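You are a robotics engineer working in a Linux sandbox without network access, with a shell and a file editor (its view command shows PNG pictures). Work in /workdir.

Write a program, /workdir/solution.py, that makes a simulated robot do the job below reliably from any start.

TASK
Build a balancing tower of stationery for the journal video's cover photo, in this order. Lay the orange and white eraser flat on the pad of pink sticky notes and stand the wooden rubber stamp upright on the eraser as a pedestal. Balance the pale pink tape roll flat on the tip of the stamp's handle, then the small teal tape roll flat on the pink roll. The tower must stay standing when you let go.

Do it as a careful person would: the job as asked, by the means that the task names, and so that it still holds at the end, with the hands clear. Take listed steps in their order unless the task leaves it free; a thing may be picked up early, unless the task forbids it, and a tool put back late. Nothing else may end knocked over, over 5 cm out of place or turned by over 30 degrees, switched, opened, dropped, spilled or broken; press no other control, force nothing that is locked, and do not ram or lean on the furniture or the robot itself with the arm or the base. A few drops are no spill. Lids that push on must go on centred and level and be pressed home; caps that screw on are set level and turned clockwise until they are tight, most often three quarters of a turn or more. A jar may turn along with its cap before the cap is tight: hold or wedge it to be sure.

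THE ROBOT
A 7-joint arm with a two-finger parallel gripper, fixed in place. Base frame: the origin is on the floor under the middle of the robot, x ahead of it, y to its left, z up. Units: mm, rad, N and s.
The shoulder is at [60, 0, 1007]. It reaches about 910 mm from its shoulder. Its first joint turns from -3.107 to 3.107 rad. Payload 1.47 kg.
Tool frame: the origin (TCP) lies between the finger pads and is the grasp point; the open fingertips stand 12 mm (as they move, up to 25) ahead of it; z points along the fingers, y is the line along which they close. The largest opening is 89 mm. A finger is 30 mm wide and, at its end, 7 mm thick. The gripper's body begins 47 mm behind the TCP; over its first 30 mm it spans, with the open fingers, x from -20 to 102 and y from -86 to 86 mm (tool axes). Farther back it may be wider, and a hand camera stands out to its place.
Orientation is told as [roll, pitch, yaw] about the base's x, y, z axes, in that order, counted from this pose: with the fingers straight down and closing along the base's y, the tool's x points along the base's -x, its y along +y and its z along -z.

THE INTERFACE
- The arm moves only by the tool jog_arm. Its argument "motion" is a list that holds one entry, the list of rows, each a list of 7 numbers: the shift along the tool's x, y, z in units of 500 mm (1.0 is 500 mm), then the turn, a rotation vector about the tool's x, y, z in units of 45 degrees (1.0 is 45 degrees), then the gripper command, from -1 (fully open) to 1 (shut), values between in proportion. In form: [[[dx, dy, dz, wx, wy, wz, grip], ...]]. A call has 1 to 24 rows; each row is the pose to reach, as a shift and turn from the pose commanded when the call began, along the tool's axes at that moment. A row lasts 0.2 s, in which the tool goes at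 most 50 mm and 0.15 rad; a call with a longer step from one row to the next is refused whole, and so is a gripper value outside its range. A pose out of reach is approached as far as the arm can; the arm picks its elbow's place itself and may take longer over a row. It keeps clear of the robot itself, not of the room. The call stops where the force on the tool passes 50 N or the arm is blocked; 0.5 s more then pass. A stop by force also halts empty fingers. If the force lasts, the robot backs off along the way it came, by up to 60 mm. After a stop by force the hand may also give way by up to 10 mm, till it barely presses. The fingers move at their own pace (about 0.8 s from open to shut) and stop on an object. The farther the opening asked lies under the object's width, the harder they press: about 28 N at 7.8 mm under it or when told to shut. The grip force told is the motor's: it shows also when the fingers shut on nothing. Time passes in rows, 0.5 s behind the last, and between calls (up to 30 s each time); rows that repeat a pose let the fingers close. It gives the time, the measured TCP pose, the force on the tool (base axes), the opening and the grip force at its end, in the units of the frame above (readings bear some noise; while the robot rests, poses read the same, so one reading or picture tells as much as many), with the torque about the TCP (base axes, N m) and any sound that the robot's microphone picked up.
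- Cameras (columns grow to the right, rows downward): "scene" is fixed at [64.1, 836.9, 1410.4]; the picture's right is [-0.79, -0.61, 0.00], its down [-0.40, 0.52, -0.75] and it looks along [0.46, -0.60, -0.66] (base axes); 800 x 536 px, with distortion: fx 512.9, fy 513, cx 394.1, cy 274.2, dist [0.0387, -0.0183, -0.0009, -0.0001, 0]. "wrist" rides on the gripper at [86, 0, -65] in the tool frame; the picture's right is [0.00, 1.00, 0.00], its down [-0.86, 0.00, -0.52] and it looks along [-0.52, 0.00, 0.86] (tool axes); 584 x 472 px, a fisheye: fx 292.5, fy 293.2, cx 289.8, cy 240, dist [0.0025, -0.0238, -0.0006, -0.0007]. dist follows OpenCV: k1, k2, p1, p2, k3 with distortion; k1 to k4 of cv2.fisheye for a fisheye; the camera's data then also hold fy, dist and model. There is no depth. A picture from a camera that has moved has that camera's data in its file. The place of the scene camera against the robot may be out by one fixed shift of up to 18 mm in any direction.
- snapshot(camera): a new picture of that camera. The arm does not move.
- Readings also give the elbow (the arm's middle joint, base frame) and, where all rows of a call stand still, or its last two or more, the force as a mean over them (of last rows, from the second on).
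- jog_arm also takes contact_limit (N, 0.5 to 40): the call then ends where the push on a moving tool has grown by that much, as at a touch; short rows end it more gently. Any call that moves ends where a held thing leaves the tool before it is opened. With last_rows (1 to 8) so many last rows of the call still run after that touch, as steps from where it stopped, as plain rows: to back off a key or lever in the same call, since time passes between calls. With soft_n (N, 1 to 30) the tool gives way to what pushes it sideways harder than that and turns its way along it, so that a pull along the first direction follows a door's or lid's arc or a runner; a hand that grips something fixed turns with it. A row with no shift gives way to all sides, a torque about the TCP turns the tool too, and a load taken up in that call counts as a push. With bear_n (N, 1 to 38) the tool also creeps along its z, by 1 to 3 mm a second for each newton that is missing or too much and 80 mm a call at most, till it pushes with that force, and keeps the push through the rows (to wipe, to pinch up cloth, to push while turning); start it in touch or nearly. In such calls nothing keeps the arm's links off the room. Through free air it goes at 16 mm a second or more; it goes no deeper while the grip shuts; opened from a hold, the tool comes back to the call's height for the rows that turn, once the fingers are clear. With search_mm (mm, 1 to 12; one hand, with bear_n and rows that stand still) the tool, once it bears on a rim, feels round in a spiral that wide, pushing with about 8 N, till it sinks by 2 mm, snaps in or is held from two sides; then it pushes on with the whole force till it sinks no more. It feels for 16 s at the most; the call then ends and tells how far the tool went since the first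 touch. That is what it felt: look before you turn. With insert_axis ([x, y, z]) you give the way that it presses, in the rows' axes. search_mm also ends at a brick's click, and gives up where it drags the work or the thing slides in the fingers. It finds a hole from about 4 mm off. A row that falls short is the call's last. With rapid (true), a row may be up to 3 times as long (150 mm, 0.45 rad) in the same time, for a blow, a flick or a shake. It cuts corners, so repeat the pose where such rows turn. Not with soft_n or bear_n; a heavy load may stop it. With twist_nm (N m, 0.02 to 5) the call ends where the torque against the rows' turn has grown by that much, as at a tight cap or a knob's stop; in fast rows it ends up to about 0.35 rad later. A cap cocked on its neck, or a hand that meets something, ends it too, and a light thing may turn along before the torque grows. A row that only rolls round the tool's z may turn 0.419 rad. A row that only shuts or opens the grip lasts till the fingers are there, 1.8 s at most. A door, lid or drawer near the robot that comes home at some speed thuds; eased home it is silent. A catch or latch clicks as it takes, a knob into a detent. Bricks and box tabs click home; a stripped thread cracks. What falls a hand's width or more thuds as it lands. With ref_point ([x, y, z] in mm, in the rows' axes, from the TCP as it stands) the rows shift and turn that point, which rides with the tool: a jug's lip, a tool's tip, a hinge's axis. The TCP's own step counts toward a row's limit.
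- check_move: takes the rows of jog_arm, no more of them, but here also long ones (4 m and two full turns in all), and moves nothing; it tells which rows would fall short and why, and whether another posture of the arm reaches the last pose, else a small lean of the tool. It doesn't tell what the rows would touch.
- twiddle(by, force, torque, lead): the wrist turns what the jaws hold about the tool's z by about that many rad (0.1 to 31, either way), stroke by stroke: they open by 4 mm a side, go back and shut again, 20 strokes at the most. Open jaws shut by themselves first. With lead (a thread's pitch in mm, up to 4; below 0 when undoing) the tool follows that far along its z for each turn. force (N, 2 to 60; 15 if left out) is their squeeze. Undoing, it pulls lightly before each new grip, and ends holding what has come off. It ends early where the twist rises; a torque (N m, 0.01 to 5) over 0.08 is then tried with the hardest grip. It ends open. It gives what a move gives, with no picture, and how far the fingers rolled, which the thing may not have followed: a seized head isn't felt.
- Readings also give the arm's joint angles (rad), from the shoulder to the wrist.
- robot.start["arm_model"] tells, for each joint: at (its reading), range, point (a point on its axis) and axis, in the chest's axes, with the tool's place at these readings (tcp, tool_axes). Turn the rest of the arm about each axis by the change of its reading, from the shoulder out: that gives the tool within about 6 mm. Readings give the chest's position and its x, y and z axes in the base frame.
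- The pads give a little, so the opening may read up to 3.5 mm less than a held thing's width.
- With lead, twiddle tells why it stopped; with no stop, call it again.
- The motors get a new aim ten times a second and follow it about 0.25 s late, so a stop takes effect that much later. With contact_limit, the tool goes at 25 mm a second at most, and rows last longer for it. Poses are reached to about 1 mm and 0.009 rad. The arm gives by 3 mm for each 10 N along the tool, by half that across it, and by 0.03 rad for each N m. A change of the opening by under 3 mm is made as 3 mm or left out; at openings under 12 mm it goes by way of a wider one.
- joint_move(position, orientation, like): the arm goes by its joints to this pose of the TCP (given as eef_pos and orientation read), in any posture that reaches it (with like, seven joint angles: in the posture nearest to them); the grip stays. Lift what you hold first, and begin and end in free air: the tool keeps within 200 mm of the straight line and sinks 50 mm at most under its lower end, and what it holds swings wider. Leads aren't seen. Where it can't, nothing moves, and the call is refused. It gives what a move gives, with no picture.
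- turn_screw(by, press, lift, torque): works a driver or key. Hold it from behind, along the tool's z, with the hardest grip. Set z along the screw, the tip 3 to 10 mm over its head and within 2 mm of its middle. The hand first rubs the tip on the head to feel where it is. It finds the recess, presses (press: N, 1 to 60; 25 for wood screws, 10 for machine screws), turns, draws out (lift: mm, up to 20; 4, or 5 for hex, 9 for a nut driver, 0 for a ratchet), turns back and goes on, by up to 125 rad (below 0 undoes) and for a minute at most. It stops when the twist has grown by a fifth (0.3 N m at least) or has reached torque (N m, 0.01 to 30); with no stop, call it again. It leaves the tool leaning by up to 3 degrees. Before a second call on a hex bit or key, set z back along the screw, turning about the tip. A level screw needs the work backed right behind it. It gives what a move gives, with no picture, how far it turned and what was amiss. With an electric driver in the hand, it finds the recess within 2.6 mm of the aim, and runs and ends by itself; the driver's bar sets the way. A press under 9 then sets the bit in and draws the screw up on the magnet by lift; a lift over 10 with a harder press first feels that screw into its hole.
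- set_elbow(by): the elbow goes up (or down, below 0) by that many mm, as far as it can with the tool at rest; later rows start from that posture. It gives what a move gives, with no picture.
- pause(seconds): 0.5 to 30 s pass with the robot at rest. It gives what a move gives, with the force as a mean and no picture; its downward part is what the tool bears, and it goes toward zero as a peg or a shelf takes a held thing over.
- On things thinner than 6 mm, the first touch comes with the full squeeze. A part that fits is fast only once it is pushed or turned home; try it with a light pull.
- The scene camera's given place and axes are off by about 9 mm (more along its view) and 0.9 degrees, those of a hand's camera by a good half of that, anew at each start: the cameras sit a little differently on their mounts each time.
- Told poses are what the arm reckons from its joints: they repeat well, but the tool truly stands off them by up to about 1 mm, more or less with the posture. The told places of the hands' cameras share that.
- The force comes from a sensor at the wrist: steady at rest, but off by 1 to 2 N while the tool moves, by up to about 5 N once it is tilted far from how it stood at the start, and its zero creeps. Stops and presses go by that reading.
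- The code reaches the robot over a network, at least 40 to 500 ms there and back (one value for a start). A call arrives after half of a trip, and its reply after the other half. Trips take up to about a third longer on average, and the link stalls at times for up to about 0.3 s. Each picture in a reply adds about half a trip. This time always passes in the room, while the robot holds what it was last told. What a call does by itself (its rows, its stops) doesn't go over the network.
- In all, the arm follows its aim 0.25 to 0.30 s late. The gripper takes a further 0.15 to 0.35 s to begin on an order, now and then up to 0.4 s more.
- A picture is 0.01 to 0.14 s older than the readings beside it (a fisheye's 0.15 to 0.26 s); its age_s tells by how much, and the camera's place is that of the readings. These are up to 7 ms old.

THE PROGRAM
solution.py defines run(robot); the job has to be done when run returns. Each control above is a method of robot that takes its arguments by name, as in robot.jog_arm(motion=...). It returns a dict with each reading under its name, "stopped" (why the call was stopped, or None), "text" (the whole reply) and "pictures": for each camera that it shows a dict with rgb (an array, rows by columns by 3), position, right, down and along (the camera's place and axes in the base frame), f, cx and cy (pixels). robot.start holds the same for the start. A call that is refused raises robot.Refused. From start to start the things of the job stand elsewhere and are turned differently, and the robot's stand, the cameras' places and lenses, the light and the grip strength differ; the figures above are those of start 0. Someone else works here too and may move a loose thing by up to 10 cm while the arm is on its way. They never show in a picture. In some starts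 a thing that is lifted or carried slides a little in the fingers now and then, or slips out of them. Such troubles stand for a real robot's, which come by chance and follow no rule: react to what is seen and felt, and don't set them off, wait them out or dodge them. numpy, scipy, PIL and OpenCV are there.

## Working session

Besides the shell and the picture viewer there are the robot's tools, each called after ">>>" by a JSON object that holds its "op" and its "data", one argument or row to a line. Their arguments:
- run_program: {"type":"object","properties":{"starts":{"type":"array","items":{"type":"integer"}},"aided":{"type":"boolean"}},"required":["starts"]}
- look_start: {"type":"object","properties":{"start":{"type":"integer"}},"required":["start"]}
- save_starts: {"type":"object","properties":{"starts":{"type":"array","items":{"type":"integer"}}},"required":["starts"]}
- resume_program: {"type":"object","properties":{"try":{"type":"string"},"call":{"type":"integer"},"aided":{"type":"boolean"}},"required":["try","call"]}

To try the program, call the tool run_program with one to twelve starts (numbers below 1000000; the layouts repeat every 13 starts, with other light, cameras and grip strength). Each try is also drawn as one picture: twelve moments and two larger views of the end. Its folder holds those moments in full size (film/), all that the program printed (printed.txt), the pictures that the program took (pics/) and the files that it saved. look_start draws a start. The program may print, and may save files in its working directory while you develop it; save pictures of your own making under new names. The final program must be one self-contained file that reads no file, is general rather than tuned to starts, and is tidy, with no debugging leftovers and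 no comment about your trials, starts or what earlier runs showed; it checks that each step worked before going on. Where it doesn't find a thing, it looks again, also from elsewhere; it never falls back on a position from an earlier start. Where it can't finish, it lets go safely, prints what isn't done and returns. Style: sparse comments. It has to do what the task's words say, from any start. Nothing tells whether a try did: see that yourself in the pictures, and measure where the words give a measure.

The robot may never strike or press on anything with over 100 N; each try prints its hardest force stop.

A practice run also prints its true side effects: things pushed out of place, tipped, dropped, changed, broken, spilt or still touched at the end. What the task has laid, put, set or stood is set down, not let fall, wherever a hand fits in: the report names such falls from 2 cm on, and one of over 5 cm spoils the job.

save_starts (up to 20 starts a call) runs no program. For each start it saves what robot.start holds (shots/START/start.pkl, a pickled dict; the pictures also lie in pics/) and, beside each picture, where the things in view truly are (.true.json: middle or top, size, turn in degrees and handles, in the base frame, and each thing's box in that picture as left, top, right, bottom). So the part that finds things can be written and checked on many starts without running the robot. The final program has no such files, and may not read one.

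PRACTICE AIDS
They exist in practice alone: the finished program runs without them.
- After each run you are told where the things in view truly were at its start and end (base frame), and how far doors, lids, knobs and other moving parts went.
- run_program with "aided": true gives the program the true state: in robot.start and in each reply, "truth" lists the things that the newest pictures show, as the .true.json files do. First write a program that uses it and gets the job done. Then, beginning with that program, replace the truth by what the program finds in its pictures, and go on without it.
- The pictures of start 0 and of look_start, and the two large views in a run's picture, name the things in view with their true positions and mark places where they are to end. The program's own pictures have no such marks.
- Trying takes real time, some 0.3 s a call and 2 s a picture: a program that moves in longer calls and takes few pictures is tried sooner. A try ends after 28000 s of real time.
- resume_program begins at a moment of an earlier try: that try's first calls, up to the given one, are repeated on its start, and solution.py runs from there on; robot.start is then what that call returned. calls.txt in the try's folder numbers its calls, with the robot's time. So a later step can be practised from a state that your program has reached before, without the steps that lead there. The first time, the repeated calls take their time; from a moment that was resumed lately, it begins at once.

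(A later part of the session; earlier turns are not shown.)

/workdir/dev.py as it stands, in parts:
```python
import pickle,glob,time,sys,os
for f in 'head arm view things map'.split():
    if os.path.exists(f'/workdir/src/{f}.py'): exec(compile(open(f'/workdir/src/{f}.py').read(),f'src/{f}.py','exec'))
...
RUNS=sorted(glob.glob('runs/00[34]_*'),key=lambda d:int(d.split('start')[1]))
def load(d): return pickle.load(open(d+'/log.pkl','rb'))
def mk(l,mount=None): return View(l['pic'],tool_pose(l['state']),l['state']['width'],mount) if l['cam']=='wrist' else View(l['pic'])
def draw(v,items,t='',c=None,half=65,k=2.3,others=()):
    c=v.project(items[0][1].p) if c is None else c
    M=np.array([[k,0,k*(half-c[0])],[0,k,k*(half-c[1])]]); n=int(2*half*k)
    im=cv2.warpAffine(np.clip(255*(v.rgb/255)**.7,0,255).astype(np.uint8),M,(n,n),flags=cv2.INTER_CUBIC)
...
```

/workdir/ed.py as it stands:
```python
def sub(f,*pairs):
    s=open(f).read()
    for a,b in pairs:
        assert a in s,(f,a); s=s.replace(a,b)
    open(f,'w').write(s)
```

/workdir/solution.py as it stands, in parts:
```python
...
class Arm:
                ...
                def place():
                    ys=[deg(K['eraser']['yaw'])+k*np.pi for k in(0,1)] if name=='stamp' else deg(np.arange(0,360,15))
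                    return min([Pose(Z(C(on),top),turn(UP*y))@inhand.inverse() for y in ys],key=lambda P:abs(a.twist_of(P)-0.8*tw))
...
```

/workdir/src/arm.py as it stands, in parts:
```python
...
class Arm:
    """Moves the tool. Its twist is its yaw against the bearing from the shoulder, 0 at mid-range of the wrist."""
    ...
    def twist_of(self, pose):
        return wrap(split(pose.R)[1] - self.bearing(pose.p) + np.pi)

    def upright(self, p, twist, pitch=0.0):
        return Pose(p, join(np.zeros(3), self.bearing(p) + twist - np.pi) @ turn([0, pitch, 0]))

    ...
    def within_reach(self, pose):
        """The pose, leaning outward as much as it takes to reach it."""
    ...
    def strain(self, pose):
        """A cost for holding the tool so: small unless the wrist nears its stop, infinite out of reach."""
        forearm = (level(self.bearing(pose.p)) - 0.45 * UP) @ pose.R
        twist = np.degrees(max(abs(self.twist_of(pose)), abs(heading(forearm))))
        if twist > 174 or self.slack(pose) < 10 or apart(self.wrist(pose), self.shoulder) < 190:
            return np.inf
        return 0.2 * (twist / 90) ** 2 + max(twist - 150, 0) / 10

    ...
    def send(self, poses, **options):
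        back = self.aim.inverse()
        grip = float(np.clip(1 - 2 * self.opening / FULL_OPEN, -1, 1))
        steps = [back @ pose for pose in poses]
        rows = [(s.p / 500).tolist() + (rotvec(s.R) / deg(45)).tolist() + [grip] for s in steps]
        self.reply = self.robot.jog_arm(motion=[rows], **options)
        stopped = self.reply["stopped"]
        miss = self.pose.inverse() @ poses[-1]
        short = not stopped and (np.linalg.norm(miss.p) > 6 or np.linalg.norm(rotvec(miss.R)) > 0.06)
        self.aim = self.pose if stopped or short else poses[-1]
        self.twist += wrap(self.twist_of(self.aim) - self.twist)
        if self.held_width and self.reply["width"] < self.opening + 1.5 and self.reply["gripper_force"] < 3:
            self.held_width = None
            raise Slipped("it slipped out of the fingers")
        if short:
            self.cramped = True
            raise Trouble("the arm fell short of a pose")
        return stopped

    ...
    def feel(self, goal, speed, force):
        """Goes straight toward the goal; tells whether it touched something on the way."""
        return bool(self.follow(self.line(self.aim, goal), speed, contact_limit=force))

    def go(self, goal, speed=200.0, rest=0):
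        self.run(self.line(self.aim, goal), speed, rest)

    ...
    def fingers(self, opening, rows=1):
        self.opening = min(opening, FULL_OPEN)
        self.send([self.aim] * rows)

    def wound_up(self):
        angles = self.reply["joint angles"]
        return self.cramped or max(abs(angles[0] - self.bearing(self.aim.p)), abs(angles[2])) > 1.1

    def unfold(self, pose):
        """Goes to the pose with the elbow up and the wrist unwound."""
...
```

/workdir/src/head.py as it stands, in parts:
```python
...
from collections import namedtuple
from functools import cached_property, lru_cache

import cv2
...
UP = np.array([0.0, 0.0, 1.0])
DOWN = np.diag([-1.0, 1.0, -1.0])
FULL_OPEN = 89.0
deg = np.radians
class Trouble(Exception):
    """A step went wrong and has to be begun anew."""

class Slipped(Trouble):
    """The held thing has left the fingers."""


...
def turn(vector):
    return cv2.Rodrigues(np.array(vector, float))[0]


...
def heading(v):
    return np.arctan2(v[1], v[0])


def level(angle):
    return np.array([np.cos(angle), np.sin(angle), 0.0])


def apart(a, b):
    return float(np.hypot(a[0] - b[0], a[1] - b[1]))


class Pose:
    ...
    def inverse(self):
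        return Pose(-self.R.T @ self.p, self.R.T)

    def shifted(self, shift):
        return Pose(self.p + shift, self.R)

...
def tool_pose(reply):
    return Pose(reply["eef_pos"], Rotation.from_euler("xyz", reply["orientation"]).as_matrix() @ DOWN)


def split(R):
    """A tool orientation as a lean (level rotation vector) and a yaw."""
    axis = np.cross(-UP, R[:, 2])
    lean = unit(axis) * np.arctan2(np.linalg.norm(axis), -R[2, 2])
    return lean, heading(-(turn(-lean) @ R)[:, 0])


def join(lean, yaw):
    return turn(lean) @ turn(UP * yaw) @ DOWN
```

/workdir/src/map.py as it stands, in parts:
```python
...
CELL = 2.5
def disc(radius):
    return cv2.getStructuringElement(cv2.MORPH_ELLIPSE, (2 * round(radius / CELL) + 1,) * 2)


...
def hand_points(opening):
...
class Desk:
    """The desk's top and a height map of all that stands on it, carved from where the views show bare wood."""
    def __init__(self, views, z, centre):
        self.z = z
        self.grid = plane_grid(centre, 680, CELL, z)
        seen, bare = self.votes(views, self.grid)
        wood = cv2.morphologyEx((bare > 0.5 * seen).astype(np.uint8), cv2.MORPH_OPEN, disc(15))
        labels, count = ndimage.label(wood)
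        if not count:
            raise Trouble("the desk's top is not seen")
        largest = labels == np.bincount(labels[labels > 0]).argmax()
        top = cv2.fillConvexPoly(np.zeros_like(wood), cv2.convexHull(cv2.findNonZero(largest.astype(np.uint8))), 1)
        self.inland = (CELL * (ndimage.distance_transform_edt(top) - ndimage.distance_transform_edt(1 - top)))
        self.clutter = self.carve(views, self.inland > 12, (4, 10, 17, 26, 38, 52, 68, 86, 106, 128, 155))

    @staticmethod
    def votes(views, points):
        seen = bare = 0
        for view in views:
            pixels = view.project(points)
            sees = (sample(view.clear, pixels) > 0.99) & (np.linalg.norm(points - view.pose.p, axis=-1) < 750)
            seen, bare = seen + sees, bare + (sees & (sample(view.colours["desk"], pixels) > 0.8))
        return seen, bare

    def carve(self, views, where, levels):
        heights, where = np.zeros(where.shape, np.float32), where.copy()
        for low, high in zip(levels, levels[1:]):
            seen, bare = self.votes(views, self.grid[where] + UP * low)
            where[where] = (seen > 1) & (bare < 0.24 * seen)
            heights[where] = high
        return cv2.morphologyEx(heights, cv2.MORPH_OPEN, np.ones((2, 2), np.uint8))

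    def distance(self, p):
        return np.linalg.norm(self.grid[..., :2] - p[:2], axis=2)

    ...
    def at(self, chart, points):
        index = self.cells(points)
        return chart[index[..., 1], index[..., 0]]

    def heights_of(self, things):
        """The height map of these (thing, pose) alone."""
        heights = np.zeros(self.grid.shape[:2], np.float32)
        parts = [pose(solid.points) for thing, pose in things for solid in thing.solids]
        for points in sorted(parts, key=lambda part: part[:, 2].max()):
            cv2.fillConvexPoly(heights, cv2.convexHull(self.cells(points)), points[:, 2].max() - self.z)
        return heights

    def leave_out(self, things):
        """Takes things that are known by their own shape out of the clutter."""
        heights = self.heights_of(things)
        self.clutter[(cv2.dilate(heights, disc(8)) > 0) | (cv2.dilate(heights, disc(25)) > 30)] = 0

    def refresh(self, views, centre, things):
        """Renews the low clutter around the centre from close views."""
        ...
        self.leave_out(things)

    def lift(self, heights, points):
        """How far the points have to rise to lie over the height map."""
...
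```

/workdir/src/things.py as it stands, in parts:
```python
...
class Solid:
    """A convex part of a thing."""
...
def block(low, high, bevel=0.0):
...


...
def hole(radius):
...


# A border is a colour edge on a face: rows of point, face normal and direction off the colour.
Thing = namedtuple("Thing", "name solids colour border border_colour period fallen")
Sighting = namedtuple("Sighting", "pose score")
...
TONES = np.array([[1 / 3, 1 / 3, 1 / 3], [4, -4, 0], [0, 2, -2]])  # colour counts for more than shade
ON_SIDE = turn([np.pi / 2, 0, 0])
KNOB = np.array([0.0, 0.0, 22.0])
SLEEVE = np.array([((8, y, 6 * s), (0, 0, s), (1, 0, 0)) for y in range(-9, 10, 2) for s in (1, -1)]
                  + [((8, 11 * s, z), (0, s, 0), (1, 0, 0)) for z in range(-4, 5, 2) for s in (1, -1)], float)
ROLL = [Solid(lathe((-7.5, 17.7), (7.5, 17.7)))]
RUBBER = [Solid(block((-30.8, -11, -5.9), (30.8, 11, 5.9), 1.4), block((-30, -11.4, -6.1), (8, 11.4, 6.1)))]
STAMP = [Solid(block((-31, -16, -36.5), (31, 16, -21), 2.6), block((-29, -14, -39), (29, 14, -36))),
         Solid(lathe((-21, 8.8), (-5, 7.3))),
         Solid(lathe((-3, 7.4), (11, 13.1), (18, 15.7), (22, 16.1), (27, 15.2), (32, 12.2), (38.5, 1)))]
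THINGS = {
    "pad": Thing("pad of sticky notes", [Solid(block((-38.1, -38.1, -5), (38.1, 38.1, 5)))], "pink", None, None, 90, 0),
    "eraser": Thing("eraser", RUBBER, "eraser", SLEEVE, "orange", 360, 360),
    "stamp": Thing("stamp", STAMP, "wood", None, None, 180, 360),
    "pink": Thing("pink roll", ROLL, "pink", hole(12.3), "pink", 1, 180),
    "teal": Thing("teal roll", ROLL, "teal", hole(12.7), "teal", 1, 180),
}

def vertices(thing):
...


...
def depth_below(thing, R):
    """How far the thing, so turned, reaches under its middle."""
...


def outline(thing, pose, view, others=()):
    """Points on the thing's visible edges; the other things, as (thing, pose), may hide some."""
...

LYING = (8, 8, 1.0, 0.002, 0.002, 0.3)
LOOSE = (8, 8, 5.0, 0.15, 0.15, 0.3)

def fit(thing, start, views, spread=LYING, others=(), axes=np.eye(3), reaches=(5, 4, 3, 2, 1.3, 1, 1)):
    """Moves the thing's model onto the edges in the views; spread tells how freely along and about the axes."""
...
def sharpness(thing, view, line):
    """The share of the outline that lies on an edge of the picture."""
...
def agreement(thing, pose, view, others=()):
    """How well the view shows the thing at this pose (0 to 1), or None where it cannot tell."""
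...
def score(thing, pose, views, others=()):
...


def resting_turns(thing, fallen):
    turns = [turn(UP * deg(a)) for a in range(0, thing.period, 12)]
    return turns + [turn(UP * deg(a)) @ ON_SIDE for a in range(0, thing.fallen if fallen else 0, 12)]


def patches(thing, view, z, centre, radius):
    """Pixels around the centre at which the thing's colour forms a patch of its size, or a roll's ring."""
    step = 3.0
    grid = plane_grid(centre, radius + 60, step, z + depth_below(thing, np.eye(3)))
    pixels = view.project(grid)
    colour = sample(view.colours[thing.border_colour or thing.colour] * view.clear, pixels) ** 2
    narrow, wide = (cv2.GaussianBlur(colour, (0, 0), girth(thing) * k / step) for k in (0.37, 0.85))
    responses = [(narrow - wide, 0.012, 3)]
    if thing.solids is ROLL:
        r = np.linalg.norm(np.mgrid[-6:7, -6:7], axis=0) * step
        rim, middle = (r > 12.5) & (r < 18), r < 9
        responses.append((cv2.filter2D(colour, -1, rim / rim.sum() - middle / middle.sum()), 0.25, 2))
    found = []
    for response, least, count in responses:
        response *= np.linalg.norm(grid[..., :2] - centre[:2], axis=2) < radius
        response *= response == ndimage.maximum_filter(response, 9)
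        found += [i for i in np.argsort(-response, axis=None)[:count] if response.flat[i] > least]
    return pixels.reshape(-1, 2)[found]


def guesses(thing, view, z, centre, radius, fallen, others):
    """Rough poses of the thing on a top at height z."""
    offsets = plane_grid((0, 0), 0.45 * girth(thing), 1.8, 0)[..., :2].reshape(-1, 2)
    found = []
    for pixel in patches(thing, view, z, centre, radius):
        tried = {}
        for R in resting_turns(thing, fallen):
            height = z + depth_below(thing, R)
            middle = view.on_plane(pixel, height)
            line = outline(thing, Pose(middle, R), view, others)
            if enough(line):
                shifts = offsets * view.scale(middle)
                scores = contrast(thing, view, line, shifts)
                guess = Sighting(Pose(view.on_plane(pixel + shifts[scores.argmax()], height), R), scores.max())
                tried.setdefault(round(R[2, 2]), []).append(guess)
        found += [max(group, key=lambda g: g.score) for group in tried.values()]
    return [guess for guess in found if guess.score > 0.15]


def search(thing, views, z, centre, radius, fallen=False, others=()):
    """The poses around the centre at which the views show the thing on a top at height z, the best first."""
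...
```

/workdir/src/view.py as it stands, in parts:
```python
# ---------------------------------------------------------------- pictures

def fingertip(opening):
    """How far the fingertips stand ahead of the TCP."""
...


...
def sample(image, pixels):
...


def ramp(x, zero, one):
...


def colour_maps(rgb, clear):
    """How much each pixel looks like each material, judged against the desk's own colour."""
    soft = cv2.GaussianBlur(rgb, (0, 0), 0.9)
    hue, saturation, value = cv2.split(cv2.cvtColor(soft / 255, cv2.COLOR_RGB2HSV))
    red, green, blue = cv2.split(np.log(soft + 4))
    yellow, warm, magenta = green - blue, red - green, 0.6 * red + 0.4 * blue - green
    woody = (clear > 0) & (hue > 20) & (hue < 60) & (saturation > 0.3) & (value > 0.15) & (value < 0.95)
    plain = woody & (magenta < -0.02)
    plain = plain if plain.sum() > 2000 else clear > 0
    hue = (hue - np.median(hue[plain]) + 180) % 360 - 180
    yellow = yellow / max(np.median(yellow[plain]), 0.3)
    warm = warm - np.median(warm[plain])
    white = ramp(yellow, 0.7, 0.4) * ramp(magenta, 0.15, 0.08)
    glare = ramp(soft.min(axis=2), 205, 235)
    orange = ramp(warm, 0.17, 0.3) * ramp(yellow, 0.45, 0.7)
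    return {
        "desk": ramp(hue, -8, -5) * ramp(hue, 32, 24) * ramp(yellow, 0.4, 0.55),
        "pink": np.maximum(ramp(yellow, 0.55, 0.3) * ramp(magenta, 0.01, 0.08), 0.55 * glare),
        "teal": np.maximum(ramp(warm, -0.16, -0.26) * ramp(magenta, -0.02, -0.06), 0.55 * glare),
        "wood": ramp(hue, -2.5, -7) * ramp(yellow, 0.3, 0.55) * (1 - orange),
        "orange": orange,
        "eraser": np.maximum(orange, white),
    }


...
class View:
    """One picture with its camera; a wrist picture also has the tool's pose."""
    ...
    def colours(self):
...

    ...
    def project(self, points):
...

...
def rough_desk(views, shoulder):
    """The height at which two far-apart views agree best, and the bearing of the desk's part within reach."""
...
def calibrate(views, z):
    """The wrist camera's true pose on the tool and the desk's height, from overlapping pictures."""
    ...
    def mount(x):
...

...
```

View /workdir/v/s.png

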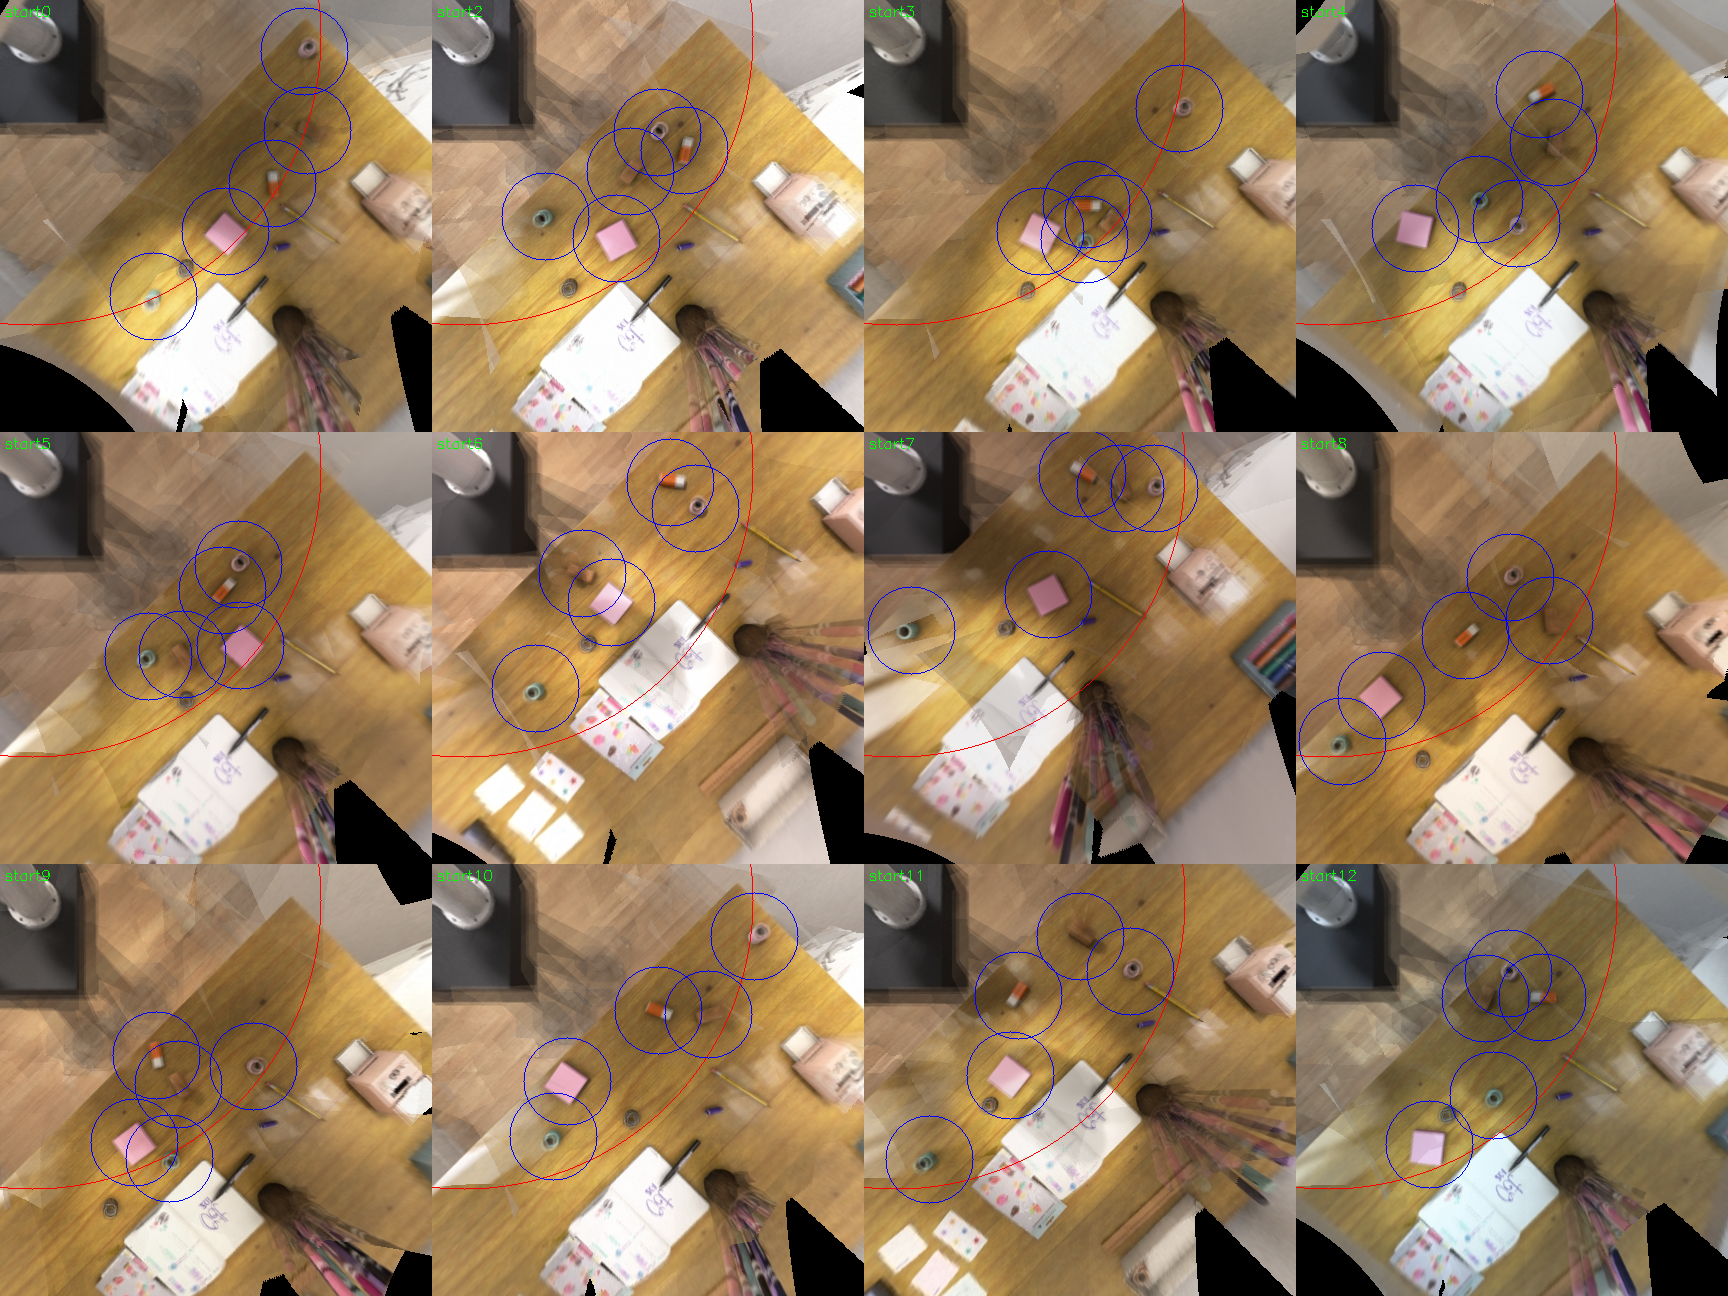

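```bash
cd /workdir && cat > /tmp/e.py <<'E'
import sys; sys.path.insert(0,'/workdir')
from ed import sub
sub('src/head.py',("from functools import cached_property, lru_cache\n","from functools import cached_property, lru_cache, partial\nfrom itertools import product\n"),
('''class Slipped(Trouble):
    """The held thing has left the fingers."""
''','''class Stuck(Exception):
    """The job cannot go on."""
'''))
sub('src/arm.py',('raise Slipped("it slipped out of the fingers")','raise Trouble("the held thing slipped out of the fingers")'))
sub('src/things.py',
('''Thing = namedtuple("Thing", "name solids colour border border_colour period fallen")''',
'''# Rests are the ways to lie, upright first, each with its period in yaw; grips are (yaw, width, cost) at the handle.
Thing = namedtuple("Thing", "name solids colour rests grips handle border border_colour",
                   defaults=((), np.zeros(3), None, None))'''),
('''ON_SIDE = turn([np.pi / 2, 0, 0])
KNOB = np.array([0.0, 0.0, 22.0])
''','''FLAT, ON_SIDE, ON_END = np.eye(3), turn([deg(90), 0, 0]), turn([0, deg(108), 0])
YAWS = range(0, 360, 15)
'''),
('''    "pad": Thing("pad of sticky notes", [Solid(block((-38.1, -38.1, -5), (38.1, 38.1, 5)))], "pink", None, None, 90, 0),
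    "eraser": Thing("eraser", RUBBER, "eraser", SLEEVE, "orange", 360, 360),
    "stamp": Thing("stamp", STAMP, "wood", None, None, 180, 360),
    "pink": Thing("pink roll", ROLL, "pink", hole(12.3), "pink", 1, 180),
    "teal": Thing("teal roll", ROLL, "teal", hole(12.7), "teal", 1, 180),
''','''    "pad": Thing("pad of sticky notes", [Solid(block((-38.1, -38.1, -5), (38.1, 38.1, 5)))], "pink", [(FLAT, 90)]),
    "eraser": Thing("eraser", RUBBER, "eraser", [(FLAT, 360), (ON_SIDE, 360)],
                    [(0, 22, 0), (180, 22, 0), (90, 62, 1.5), (270, 62, 1.5)], border=SLEEVE, border_colour="orange"),
    "stamp": Thing("stamp", STAMP, "wood", [(FLAT, 180), (ON_SIDE, 360), (ON_END, 360)],
                   [(yaw, 32, abs(np.sin(deg(yaw)))) for yaw in YAWS], handle=22 * UP),
    **{colour: Thing(colour + " roll", ROLL, colour, [(FLAT, 1), (ON_SIDE, 180)], [(yaw, 35, 0) for yaw in YAWS],
                     border=hole(bore), border_colour=colour) for colour, bore in (("pink", 12.3), ("teal", 12.7))},
'''),
('''    turns = [turn(UP * deg(a)) for a in range(0, thing.period, 12)]
    return turns + [turn(UP * deg(a)) @ ON_SIDE for a in range(0, thing.fallen if fallen else 0, 12)]
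''','''    rests = thing.rests if fallen else thing.rests[:1]
    return [turn(UP * deg(yaw)) @ rest for rest, period in rests for yaw in range(0, period, 12)]
'''),
("depth_below(thing, np.eye(3))","depth_below(thing, FLAT)"),
("round(R[2, 2])","round(R[2, 2], 1)"),
('''LYING = (8, 8, 1.0, 0.002, 0.002, 0.3)
''','''LYING = (8, 8, 0.02, 0.0005, 0.0005, 0.3)
RAISED = (8, 8, 5.0, 0.0005, 0.0005, 0.3)
HELD = (5, 0.7, 4, 0.01, 0.2, 0.01)
'''))
sub('src/map.py',
('''        self.clutter = self.carve(views, self.inland > 12, (4, 10, 17, 26, 38, 52, 68, 86, 106, 128, 155))
''','''        self.clutter = self.carve(views, self.inland > 12, (4, 10, 17, 26, 38, 52, 68, 86, 106, 128, 155))
        seen, white = self.votes(views, self.grid + 4 * UP, "white")
        paper = cv2.morphologyEx((white > 0.7 * seen).astype(np.uint8), cv2.MORPH_CLOSE, disc(15))
        paper = cv2.dilate(cv2.erode(paper, disc(60)), disc(100)) & cv2.dilate(paper, disc(15)) > 0
        self.clutter[paper] = np.minimum(self.clutter[paper], 17)
'''),
("def votes(views, points):","def votes(views, points, colour=\"desk\"):"),
('''        seen = bare = 0
''','''        seen = alike = 0
'''),
('''            seen, bare = seen + sees, bare + (sees & (sample(view.colours["desk"], pixels) > 0.8))
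        return seen, bare''','''            seen, alike = seen + sees, alike + (sees & (sample(view.colours[colour], pixels) > 0.8))
        return seen, alike'''))
sub('src/view.py',('''        "orange": orange,
''','''        "orange": orange,
        "white": white,
'''))
E
python3 /tmp/e.py
cat > src/plan.py <<'E'
# ---------------------------------------------------------------- planning

Grasp = namedtuple("Grasp", "hold width opening")
PITCHES = deg([0] + [side * pitch for pitch in (4, 8, 13, 19, 26, 35, 43, 50, 58) for side in (1, -1)])


class Planner:
    """Chooses grasps, free spots and routes for one thing among the others, given as (thing, pose)."""

    def __init__(self, arm, desk, thing, others):
        self.arm, self.desk, self.thing = arm, desk, thing
        self.known = desk.heights_of(others)
        self.heights = np.maximum(self.known, desk.clutter)

    @cached_property
    def zones(self):
        zones = [(self.known, 2.5, np.inf), (self.known, 7.5, 2.0), (self.known, 15, 0.5),
                 (self.desk.clutter, 0, 3.0), (self.desk.clutter, 7.5, 0.8)]
        return [(cv2.dilate(heights, disc(margin)), margin, cost) for heights, margin, cost in zones]

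    def cost(self, pose, opening):
        cost = self.arm.strain(pose)
        if cost < np.inf:
            hand = hand_points(opening)
            points, body = pose(hand), np.outer(ramp(fingertip(opening) - hand[:, 2], 25, 50), UP)
            cost += sum(price for heights, margin, price in self.zones
                        if self.desk.lift(heights, points - (4 + margin) * body) > 0)
        return cost

    def release(self, poses, opening, twist):
        """The cost and the best of these tool poses for a hand that comes with this twist."""
        costs = [self.cost(pose, opening) + 0.12 * abs(self.arm.twist_of(pose) - twist) for pose in poses]
        return min(costs), poses[int(np.argmin(costs))]

    def bite(self, tool, held, width):
        """How far past the handle the fingertips can go and still clear what the thing stands on."""
        R = tool @ held
        room = depth_below(self.thing, R) + R[2] @ self.thing.handle - 3
        return min(11, (room - np.abs(tool[2, :2]) @ [15, width / 2 + 8]) / -tool[2, 2])

    def grasp(self, pose, releases):
        """The best grasp of the thing at this pose that lets it be set down at one of releases(hold), or None."""
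        options = []
        for (yaw, width, cost), pitch in product(self.thing.grips, PITCHES):
            held = (turn(UP * deg(yaw)) @ DOWN @ turn([0, pitch, 0])).T
            tool = pose.R @ held.T
            if abs(tool[2, 1]) < 0.4 and tool[2, 2] < -0.55:
                cost += 3 * abs(pitch) + 3 * np.arccos(min(-tool[2, 2], 1)) + 8 * abs(tool[2, 1])
                options += [(cost + 0.5 * less + 0.1 * (22 - gap), tool, held, width, less, gap)
                            for less, gap in product((0, 3, 7), (22, 12))]
        least, best = np.inf, None
        for cost, tool, held, width, less, gap in sorted(options, key=lambda option: option[0]):
            if cost > least - 0.05:
                break
            bite = min(self.bite(R, held, width) for R in (tool, releases(Pose(R=held))[0].R)) - less
            hold = Pose((fingertip(width) - bite) * UP - held @ self.thing.handle, held)
            pick = pose @ hold.inverse()
            cost += self.cost(pick, width + gap) if bite > -4.5 else np.inf
            if cost < least:
                cost += self.release(releases(hold), width + gap, self.arm.twist_of(pick))[0]
            if cost < least:
                least, best = cost, Grasp(hold, width, width + gap)
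        return best

    def free_spot(self, near):
        desk = self.desk
        room, tall_room = (CELL * ndimage.distance_transform_edt(self.heights <= least) for least in (0, 40))
        radius = desk.distance(self.arm.shoulder)
        wants = [80 - room, 0.5 * (150 - tall_room), 2 * (80 - desk.inland), radius - 640, 460 - radius]
        cost = desk.distance(near) + 8 * np.maximum(wants, 0).sum(axis=0)
        return desk.grid.reshape(-1, 3)[cost.argmin()]

    def parkings(self, spot, hold):
        """Tool poses that set the held thing upright on the spot; a flat thing may settle the last bit itself."""
        pitch = np.arctan2(hold.R[0, 2], -hold.R[2, 2])
        if not self.thing.handle.any():
            pitch = np.clip(pitch, -deg(26), deg(26))
        tool = DOWN @ turn([0, pitch, 0])
        tool = Pose(UP * depth_below(self.thing, tool @ hold.R) - tool @ hold.p, tool)
        return [Pose(spot, turn(UP * deg(yaw))) @ tool for yaw in YAWS]

    def route(self, goal, hold=None):
        """A path to the goal over all that is in the way; what is held stays low and away from the desk's edge."""
        arm, desk = self.arm, self.desk
        heights = cv2.dilate(np.maximum(self.heights, 11), disc(18))
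        points = hand_points(round(arm.reply["width"]))
        if hold:
            points = np.vstack([points] + [hold(vertices(self.thing) * [share, 1, 1]) for share in (1, 0.4)])
        line = arm.line(arm.aim, goal)
        index = np.arange(len(line))
        aside = np.outer(np.sin(np.pi * index / index[-1]), np.cross(UP, goal.p - arm.aim.p))
        routes = []
        for bow in (0, 0.12, -0.12, 0.25, -0.25, 0.4, -0.4) if hold else (0,):
            poses = [arm.within_reach(pose.shifted(bow * shift)) for pose, shift in zip(line, aside)]
            z = np.array([pose.p[2] for pose in poses])
            lifts = np.array([desk.lift(heights, pose(points)) for pose in poses]) + (15 if hold else 25)
            needed = z + np.where((lifts > 0) | (bool(hold) & (index % index[-1] > 0)), lifts, 0)
            needed = (needed - 12 * np.abs(index - index[:, None])).max(axis=1)
            needed = ndimage.grey_closing(needed, 7, mode="nearest")
            brink = np.maximum(60 - desk.at(desk.inland, [pose.p for pose in poses]), 0)
            routes.append((np.mean(needed + 1.5 * brink) + 15 * abs(bow), poses, needed - z))
        _, poses, lifts = min(routes, key=lambda route: route[0])
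        return [arm.aim] + [arm.within_reach(pose.shifted(UP * lift)) for pose, lift in zip(poses, lifts)] + [goal]


E
cat > src/job.py <<'E'
# ---------------------------------------------------------------- the job

# Height of a layer's middle over the desk, how far off centre it may sit, its yaws against the layer below,
# and how far back and up from its place the hand stands to see that layer.
Layer = namedtuple("Layer", "key height play yaws standoff")
TOWER = [Layer("pad", 5, None, None, None),
         Layer("eraser", 16, 10, (0, 90, 180, 270), (0, 25)),
         Layer("stamp", 61, 6, (0, 180), (75, 16)),
         Layer("pink", 100, 4.5, YAWS, (0, 35)),
         Layer("teal", 115, 4.5, YAWS, (0, 35))]
SWEEP = [(0, 160, 0), (0, 90, 0), (-22, 90, 30), (6, 90, 30), (0, 0, 0), (0, -90, 0), (-6, -90, 30), (22, -90, 30)]
LIKELY, CERTAIN = 0.3, 0.62
MOST_SETBACKS = 25


class Job:
    def __init__(self, robot):
        self.robot = robot
        self.arm = Arm(robot)
        self.mount = self.desk = None
        self.bearing = 0.0
        self.where = {}
        self.views = []
        self.built = 0
        self.held = self.grasp = self.hold = self.hold_seen = None

    def others(self, key):
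        return [(THINGS[k], pose) for k, pose in self.where.items() if k != key]

    def planner(self, key):
        return Planner(self.arm, self.desk, THINGS.get(key), self.others(key))

    def travel(self, goal, rest=2):
        path = self.planner(self.held).route(self.arm.within_reach(goal), self.held and self.hold)
        self.arm.run(path, 100 if self.held else 200, rest)

    def rise(self, z, speed=100):
        arm = self.arm
        if arm.aim.p[2] < z:
            arm.go(arm.within_reach(arm.aim.shifted(UP * (z - arm.aim.p[2]))), speed)

    # ------------------------------------------------------------ looking

    def snap(self):
        if self.held:
            self.where[self.held] = self.arm.pose @ self.hold
        picture = self.robot.snapshot(camera="wrist")["pictures"]["wrist"]
        return View(picture, self.arm.pose, self.arm.reply["width"], self.mount)

    def scene(self):
        return View(self.robot.snapshot(camera="scene")["pictures"]["scene"])

    def over_desk(self, z, side=0.0, radius=560):
        return (self.arm.shoulder + radius * level(self.bearing + deg(side))) * [1, 1, 0] + z * UP

    def unwind(self, z, twist):
        self.rise(z + 280, 200)
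        self.arm.unfold(self.arm.upright(self.over_desk(z + 260, radius=520), deg(twist)))

    def sweep(self, z, radius=560, fan=1.0):
        """Pictures of the whole desk, whose top is at z."""
        arm, views = self.arm, []
        self.unwind(z, SWEEP[0][1])
        arm.opening = FULL_OPEN
        for side, twist, pitch in SWEEP:
            pose = arm.upright(self.over_desk(z + 220, fan * side, radius), deg(twist), deg(pitch))
            arm.go(arm.within_reach(pose), rest=2)
            views.append(self.snap())
        return views

    def leads(self, key, views, fallen):
        found = search(THINGS[key], views, self.desk.z, self.over_desk(0), 620, fallen, self.others(key))
        return [pose for pose, score in found if score > LIKELY and apart(pose.p, self.arm.shoulder) < 860
                and self.desk.at(self.desk.inland, pose.p) > -40]

    def survey(self):
        z, self.bearing = rough_desk([self.scene(), self.snap()], self.arm.shoulder)
        views = self.sweep(z)
        self.mount, z = calibrate(views, z)
        for view in views:
            view.pose = view.tool @ self.mount
        self.desk = Desk(views, z, self.over_desk(z))
        for key in THINGS:
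            self.where.update((key, pose) for pose in self.leads(key, views, False)[:1])
        self.desk.leave_out(self.others(None))

    def recognise(self, key, spot):
        """The best sighting of the thing near the spot in the latest views, however it lies."""
        thing, others, z = THINGS[key], self.others(key), self.desk.z
        found = search(thing, self.views, z, spot, 140, True, others)
        if key != "pad" and "pad" in self.where and apart(spot, self.where["pad"].p) < 170:
            seats = {layer.height - depth_below(THINGS[layer.key], FLAT) for layer in TOWER if layer.key in ("eraser", key)}
            for seat in seats:
                found += search(thing, self.views, z + seat, self.where["pad"].p, 50, True, others)
        rivals = [rival for rival in THINGS.values() if rival is not thing and rival.solids is thing.solids]
        found = [s for s in found if all(score(rival, s.pose, self.views, others) < s.score for rival in rivals)]
        best = max(found, key=lambda s: s.score, default=Sighting(None, 0))
        for spread in (RAISED, LOOSE) if found else ():
            pose = fit(thing, best.pose, self.views, spread, others)
            freer = Sighting(pose, score(thing, pose, self.views, others))
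            if freer.score > best.score + 0.06:
                best = freer
        return best

    def look_closely(self, key, spot):
        arm = self.arm
        twist = np.clip(arm.twist, -deg(120), deg(120))
        twists = [twist, twist - np.copysign(deg(80), twist)]
        for _ in range(3):
            z = self.desk.z + 55 + max(self.planner(self.held).known[self.desk.distance(spot) < 130].max(),
                                       25 if self.held else 75)
            self.views = []
            for twist in twists:
                self.travel(arm.upright(np.r_[spot[:2], z], twist))
                self.views.append(self.snap())
            pose, certainty = self.recognise(key, spot)
            if certainty > CERTAIN and apart(pose.p, spot) < 35:
                self.where[key] = pose
                return True
            if certainty > LIKELY:
                spot = pose.p
            elif len(twists) > 2:
                break
            twists = twists[::-1] if certainty > CERTAIN else np.copysign(deg(120), twist) * np.array([1, 0, -1])
        return False

    def locate(self, key):
        """Finds the thing where it was last seen, or else anywhere on the desk."""
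        if key in self.where and self.look_closely(key, self.where[key].p):
            return
        self.where.pop(key, None)
        if self.held:
            raise Trouble(f"the {THINGS[key].name} is out of sight")
        for radius, fan in ((560, 1.3), (460, 2.0), (640, 1.6)):
            leads = self.leads(key, self.sweep(self.desk.z, radius, fan), True)[:3]
            leads += self.leads(key, [self.scene()], True)[:1]
            if any(self.look_closely(key, lead.p) for lead in leads):
                return
        raise Stuck(f"the {THINGS[key].name} is nowhere to be seen")

    def keep_track(self, key):
        """Notes what has changed around the thing in the latest views."""
        spot = self.where[key].p
        for other, pose in list(self.where.items()):
            stacked = self.built and other in [layer.key for layer in TOWER[:self.built + 1]]
            if other != key and not stacked and apart(pose.p, spot) < 220:
                if score(THINGS[other], pose, self.views, self.others(other)) < CERTAIN:
                    found = self.recognise(other, pose.p)
                    if found.score > CERTAIN:
                        self.where[other] = found.pose
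        self.desk.refresh(self.views, spot, self.others(None))

    def unmoved(self, key, view):
        thing, pose, others = THINGS[key], self.where[key], self.others(key)
        seen = fit(thing, pose, [view], LYING, others)
        line = outline(thing, seen, view, others)
        return len(line.points) < 12 or (apart(seen.p, pose.p) < 3.5 and sharpness(thing, view, line) > 0.4)

    def inspect(self):
        """Checks that the top layer is in its place, and counts it as not done if it isn't."""
        before = self.where["pad"].p
        self.locate("pad")
        shift = self.where["pad"].p - before
        if not self.built:
            return
        if np.linalg.norm(shift) > 3:
            self.where.update((layer.key, self.where[layer.key].shifted(shift)) for layer in TOWER[1:self.built + 1])
        layer, below = TOWER[self.built], self.where[TOWER[self.built - 1].key]
        thing, others = THINGS[layer.key], self.others(layer.key)
        seat = self.desk.z + layer.height - depth_below(thing, FLAT)
        poses = [self.where[layer.key]] + [s.pose for s in search(thing, self.views, seat, below.p, 40, False, others)[:1]]
        poses = [fit(thing, pose, self.views, RAISED, others) for pose in poses]
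        certainty, pose = max(((score(thing, pose, self.views, others), pose) for pose in poses), key=lambda s: s[0])
        high = pose.p[2] - self.desk.z - layer.height
        if certainty < CERTAIN - 0.07 or abs(high) > 4.5 or apart(pose.p, below.p) > layer.play:
            self.built -= 1
            raise Trouble(f"the {thing.name} is not in its place")
        self.where[layer.key] = fit(thing, pose.shifted(-high * UP), self.views, LYING, others)

    # ------------------------------------------------------------ handling

    def in_hand(self, view, guess):
        pose = fit(THINGS[self.held], view.tool @ guess, [view], HELD, axes=view.tool.R)
        return view.tool.inverse() @ pose

    def follow_slide(self, view):
        """Corrects the hold by how far the thing has moved in the fingers."""
        thing = THINGS[self.held]
        seen = self.in_hand(view, self.hold_seen)
        line = outline(thing, view.tool @ self.hold_seen, view)
        slide = seen @ self.hold_seen.inverse()
        moved = view.project((view.tool @ slide @ view.tool.inverse())(line.points)) - line.pixels
        if np.sqrt(np.mean((moved * line.normals).sum(axis=1) ** 2)) > 2.0:
            self.hold, self.hold_seen = slide @ self.hold, seen
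            self.where[self.held] = view.tool @ self.hold

    def pick(self, key, grasp):
        arm, thing = self.arm, THINGS[key]
        self.grasp = grasp
        arm.fingers(grasp.opening)
        goal = self.where[key] @ grasp.hold.inverse()
        self.travel(goal.shifted(45 * UP))
        if not self.unmoved(key, self.snap()):
            raise Trouble(f"the {thing.name} is no longer where it was")
        if arm.feel(goal, 25, 5):
            raise Trouble(f"the hand touched something on its way to the {thing.name}")
        arm.fingers(grasp.opening)
        if not self.unmoved(key, self.snap()):
            raise Trouble(f"the {thing.name} is no longer where it was")
        arm.fingers(grasp.width - 8, 3)
        if abs(arm.reply["width"] - grasp.width) > 3.5 or arm.reply["gripper_force"] < 5:
            raise Trouble(f"the fingers missed the {thing.name}")
        arm.held_width = arm.reply["width"]
        self.held, self.hold = key, grasp.hold.shifted(arm.pose.inverse()(goal.p) * [1, 0, 1])
        self.hold_seen = self.in_hand(self.snap(), self.hold)

    def lower(self, goal):
        """Brings the held thing down at the tool pose; tells whether it came to bear."""
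        arm = self.arm
        arm.go(arm.within_reach(goal.shifted(UP * max(arm.aim.p[2] - goal.p[2], 12))), 80)
        return arm.feel(goal.shifted(6 * UP), 20, 3) or arm.feel(goal.shifted(-5 * UP), 3, 1.5)

    def let_go(self):
        arm = self.arm
        if self.held:
            self.where[self.held] = arm.pose @ self.hold
        self.held = arm.held_width = None
        if self.grasp:
            arm.fingers(self.grasp.opening, 2)
            self.rise(arm.aim.p[2] + 40, 50)
            self.rise(self.desk.z + 130)
            self.grasp = None
            arm.fingers(FULL_OPEN)

    def put_aside(self, spot=None):
        """Sets the held thing upright on a free spot of the desk."""
        planner = self.planner(self.held)
        spot = planner.free_spot(self.arm.aim.p) if spot is None else spot
        _, goal = planner.release(planner.parkings(spot, self.hold), self.grasp.opening, self.arm.twist)
        self.travel(goal.shifted(25 * UP))
        self.lower(goal)
        self.let_go()

    def move_aside(self, key):
        """Takes a located thing to a free spot, where there is a way to grasp it."""
        planner, pose = self.planner(key), self.where[key]
        spot = planner.free_spot(pose.p)
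        reversible = pose.tilt > deg(60) and not THINGS[key].handle.any()
        for way in [pose] + [pose @ Pose(R=turn([np.pi, 0, 0]))] * int(reversible):
            grasp = planner.grasp(way, partial(planner.parkings, spot))
            if grasp:
                self.where[key] = way
                self.pick(key, grasp)
                self.put_aside(spot)
                return True
        return False

    def make_room(self, key):
        """Moves the nearest of the job's things, or else the tower's top layer, out of the hand's way."""
        spot = self.where[key].p
        near = [layer.key for layer in TOWER[max(self.built, 1):]
                if layer.key != key and layer.key in self.where and apart(self.where[layer.key].p, spot) < 120]
        for other in sorted(near, key=lambda k: (k == TOWER[self.built].key, apart(self.where[k].p, spot))):
            self.locate(other)
            if self.move_aside(other):
                self.built -= other == TOWER[self.built].key
                break
        raise Trouble(f"the hand could not get at the {THINGS[key].name}")

    def placings(self, hold):
        """The tool poses that put the next layer in its place."""
        layer, below = TOWER[self.built + 1], self.where[TOWER[self.built].key]
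        middle, back = np.r_[below.p[:2], self.desk.z + layer.height], hold.inverse()
        return [Pose(middle, turn(UP * (heading(below.R[:, 0]) + deg(yaw)))) @ back for yaw in layer.yaws]

    def best_placing(self):
        cost, goal = self.planner(self.held).release(self.placings(self.hold), self.grasp.opening, self.arm.twist)
        if cost == np.inf:
            raise Trouble(f"the {THINGS[self.held].name} cannot be set down as it is held")
        return goal

    def stack(self):
        arm, layer, below = self.arm, TOWER[self.built + 1], TOWER[self.built].key
        for _ in range(4):
            goal = self.best_placing()
            self.travel(goal.shifted(layer.standoff[1] * UP - layer.standoff[0] * level(heading(goal.R[:, 0]))))
            view = self.snap()
            self.follow_slide(view)
            if not self.unmoved(below, view):
                self.inspect()
                continue
            goal = self.best_placing()
            target = goal @ self.hold
            bears = self.lower(goal)
            arm.fingers(arm.opening)
            view = self.snap()
            self.follow_slide(view)
            miss = self.where[layer.key].p - target.p
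            if bears and np.hypot(*miss[:2]) < 0.6 * layer.play and abs(miss[2]) < layer.play:
                self.let_go()
                self.built += 1
                self.inspect()
                return
            self.rise(arm.aim.p[2] + 20, 40)
        raise Trouble(f"the {THINGS[layer.key].name} did not come to rest in its place")

    def advance(self):
        """Adds the next layer, or rights its thing if that has fallen over."""
        if not self.desk:
            self.survey()
        if self.held and self.arm.held_width:
            self.put_aside()
        self.let_go()
        if self.arm.wound_up():
            self.unwind(self.desk.z, 0)
        if "pad" not in self.where:
            self.locate("pad")
        key = TOWER[self.built + 1].key
        self.locate(key)
        self.keep_track(key)
        grasp = self.where[key].tilt < deg(7) and self.planner(key).grasp(self.where[key], self.placings)
        if grasp:
            self.pick(key, grasp)
            self.stack()
        elif self.move_aside(key):
            raise Trouble(f"the {THINGS[key].name} had to be set upright in the open first")
        else:
            self.make_room(key)

    def build(self):
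        setbacks = 0
        while self.built < len(TOWER) - 1:
            try:
                self.advance()
            except (Trouble, self.robot.Refused) as trouble:
                print(f"Beginning the step anew: {trouble}.")
                setbacks += 1
                if setbacks > MOST_SETBACKS:
                    raise Stuck("too many steps went wrong") from trouble

    def withdraw(self):
        for _ in range(3):
            try:
                if self.held and self.arm.held_width:
                    self.put_aside()
                self.let_go()
                if self.desk:
                    self.rise(self.desk.z + 260)
                return
            except (Trouble, self.robot.Refused) as trouble:
                print(f"While withdrawing: {trouble}.")


def run(robot):
    job = Job(robot)
    try:
        job.build()
        print("The tower stands.")
    except Stuck as reason:
        missing = ", ".join(THINGS[layer.key].name for layer in TOWER[job.built + 1:])
        print(f"Not done, as {reason}. Not on the tower: {missing}.")
    job.withdraw()
E
cat > src/devtail.py <<'E'


import pickle, builtins, time, traceback
np.set_printoptions(suppress=True, precision=1, linewidth=200)
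_LOG=[]; _K={}; _J=[None]
def _say(*a): builtins.print(f"{_J[0].arm.reply['clock']:6.1f}",*a,file=open('trace.txt','a'))
def print(*a): builtins.print(*a); _say('##',*a)
def _f(p):
    if isinstance(p,Pose): return f"{p.p} y{np.degrees(heading(p.R[:,0])):.0f} t{np.degrees(p.tilt):.1f}"
    if isinstance(p,Sighting): return f"{_f(p.pose)} s{p.score:.2f}"+_err(p.pose)
    if isinstance(p,Grasp): return f"G({_f(p.hold)} w{p.width} o{p.opening})"
    if isinstance(p,View): return f"v{getattr(p,'n',0)}"
    if callable(p): return ''
    return str(p)
def _err(p):
    if p is None or not _LOG or not _LOG[-1]['truth']: return ''
    c=lambda t:np.array([*t['centre'][:2],np.mean(t['foot_top_z'])])
    t=min(_LOG[-1]['truth'],key=lambda t:np.linalg.norm(c(t)-p.p))
    return f" <{t['name'][:6]} e{p.p-c(t)} t{t['tilt']}>"
def _wrap(cls,name,pre=False,extra=None):
    f=getattr(cls,name)
    def g(self,*a,**k):
        t=time.process_time()
        if pre: _say('>',name,*map(_f,a))
        r=f(self,*a,**k)
        if not pre or extra: _say(name,*map(_f,a),'->',_f(r),extra(self,*a) if extra else '',f'[{time.process_time()-t:.1f}s]')
        return r
    setattr(cls,name,g)
def _unm(j,key,view):
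    th,o=THINGS[key],j.others(key); s=fit(th,j.where[key],[view],LYING,o); l=outline(th,s,view,o)
    return f"d{s.p-j.where[key].p} n{len(l.points)} sh{sharpness(th,view,l):.2f} ag{agreement(th,s,view,o) or 0:.2f}"+_err(j.where[key])
def _sl(j,view):
    s=j.in_hand(view,j.hold_seen); th=THINGS[j.held]
    return f"hold {_f(j.hold)} now {s.p-j.hold_seen.p} sh{sharpness(th,view,outline(th,view.tool@s,view)):.2f} w{j.arm.reply['width']}"+_err(j.where[j.held])
def _ins(j):
    k=TOWER[j.built].key; th,o=THINGS[k],j.others(k); p=j.where[k]; q=fit(th,p,j.views,LOOSE,o); r=fit(th,p,j.views,RAISED,o)
    return f"{k} s{score(th,p,j.views,o):.2f} off{p.p-j.where[TOWER[max(j.built-1,0)].key].p} raised{r.p-p.p} loose t{np.degrees(q.tilt):.1f} s{score(th,q,j.views,o):.2f}"+_err(p)
for n in 'pick stack put_aside move_aside make_room sweep unwind'.split(): _wrap(Job,n,True)
_wrap(Job,'recognise'); _wrap(Job,'unmoved',extra=_unm); _wrap(Job,'follow_slide',extra=_sl); _wrap(Job,'inspect',extra=_ins)
_wrap(Job,'lower',extra=lambda j,g,*a:f"at {j.arm.pose.p-g.p} F{j.arm.reply['force']} q{j.arm.reply['joint angles']}")
_wrap(Job,'survey',extra=lambda j:f"z{j.desk.z:.1f} "+' '.join(f'{k}{p.p[:2]}' for k,p in j.where.items())); _wrap(Planner,'grasp')
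_init=Job.__init__
def _i(self,r): _J[0]=self; _init(self,r)
Job.__init__=_i
class _R:
    def __init__(s,r): s.r=r
    def __getattr__(s,n): return getattr(s.r,n)
    def snapshot(s,camera):
        r=s.r.snapshot(camera=camera); j=_J[0]
        _LOG.append(dict(cam=camera,pic=dict(r['pictures'][camera]),truth=r.get('truth'),tag=traceback.extract_stack()[-4 if camera=='wrist' else -3].name,held=j.held,
            where={k:(p.p,p.R) for k,p in j.where.items()},mount=j.mount and (j.mount.p,j.mount.R),z=j.desk and j.desk.z,
            state={k:v for k,v in j.arm.reply.items() if k not in('pictures','truth')}))
        return r
_snap=Job.snap
def _s(self): v=_snap(self); v.n=len(_LOG)-1; return v
Job.snap=_s
_run=run
def run(robot):
    try: _run(_R(robot)); _say('end')
    except Exception: _say(traceback.format_exc()); raise
    finally:
        for l in _LOG: l['pic']['rgb']=cv2.imencode('.png',l['pic']['rgb'])[1]
        pickle.dump(_LOG,open('log.pkl','wb'))
E
cat > build.sh <<'E'
#!/bin/bash
cd /workdir; cat src/{head,arm,view,things,map,plan,job}.py > solution.py
for f in "$@"; do cat src/$f.py >> solution.py; done
python3 -c "import solution" && wc -l solution.py
E
chmod +x build.sh; ./build.sh devtail; sed -i "s/'head arm view things map'/'head arm view things map plan job'/" dev.py
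python3 - <<'E'
import sys; sys.path.insert(0,'/workdir')
from ed import sub
sub('/workdir/dev.py',("def load(d): return pickle.load(open(d+'/log.pkl','rb'))","""def load(d):
    L=pickle.load(open(d+'/log.pkl','rb'))
    for l in L:
        if l['pic']['rgb'].ndim<3: l['pic']['rgb']=cv2.imdecode(l['pic']['rgb'],1)
    return L"""),("def mk(l,mount=None): return View(l['pic'],tool_pose(l['state']),l['state']['width'],mount)","def mk(l,mount=None): return View(l['pic'],tool_pose(l['state']),l['state']['width'],mount or (l.get('mount') and Pose(*l['mount'])))"))
E
sed -i '2,6d' t5.py; python3 t5.py; df -h . | tail -1
```

```text
1356 solution.py
/dev/vda        252G  2.3G   79G   3% /
```

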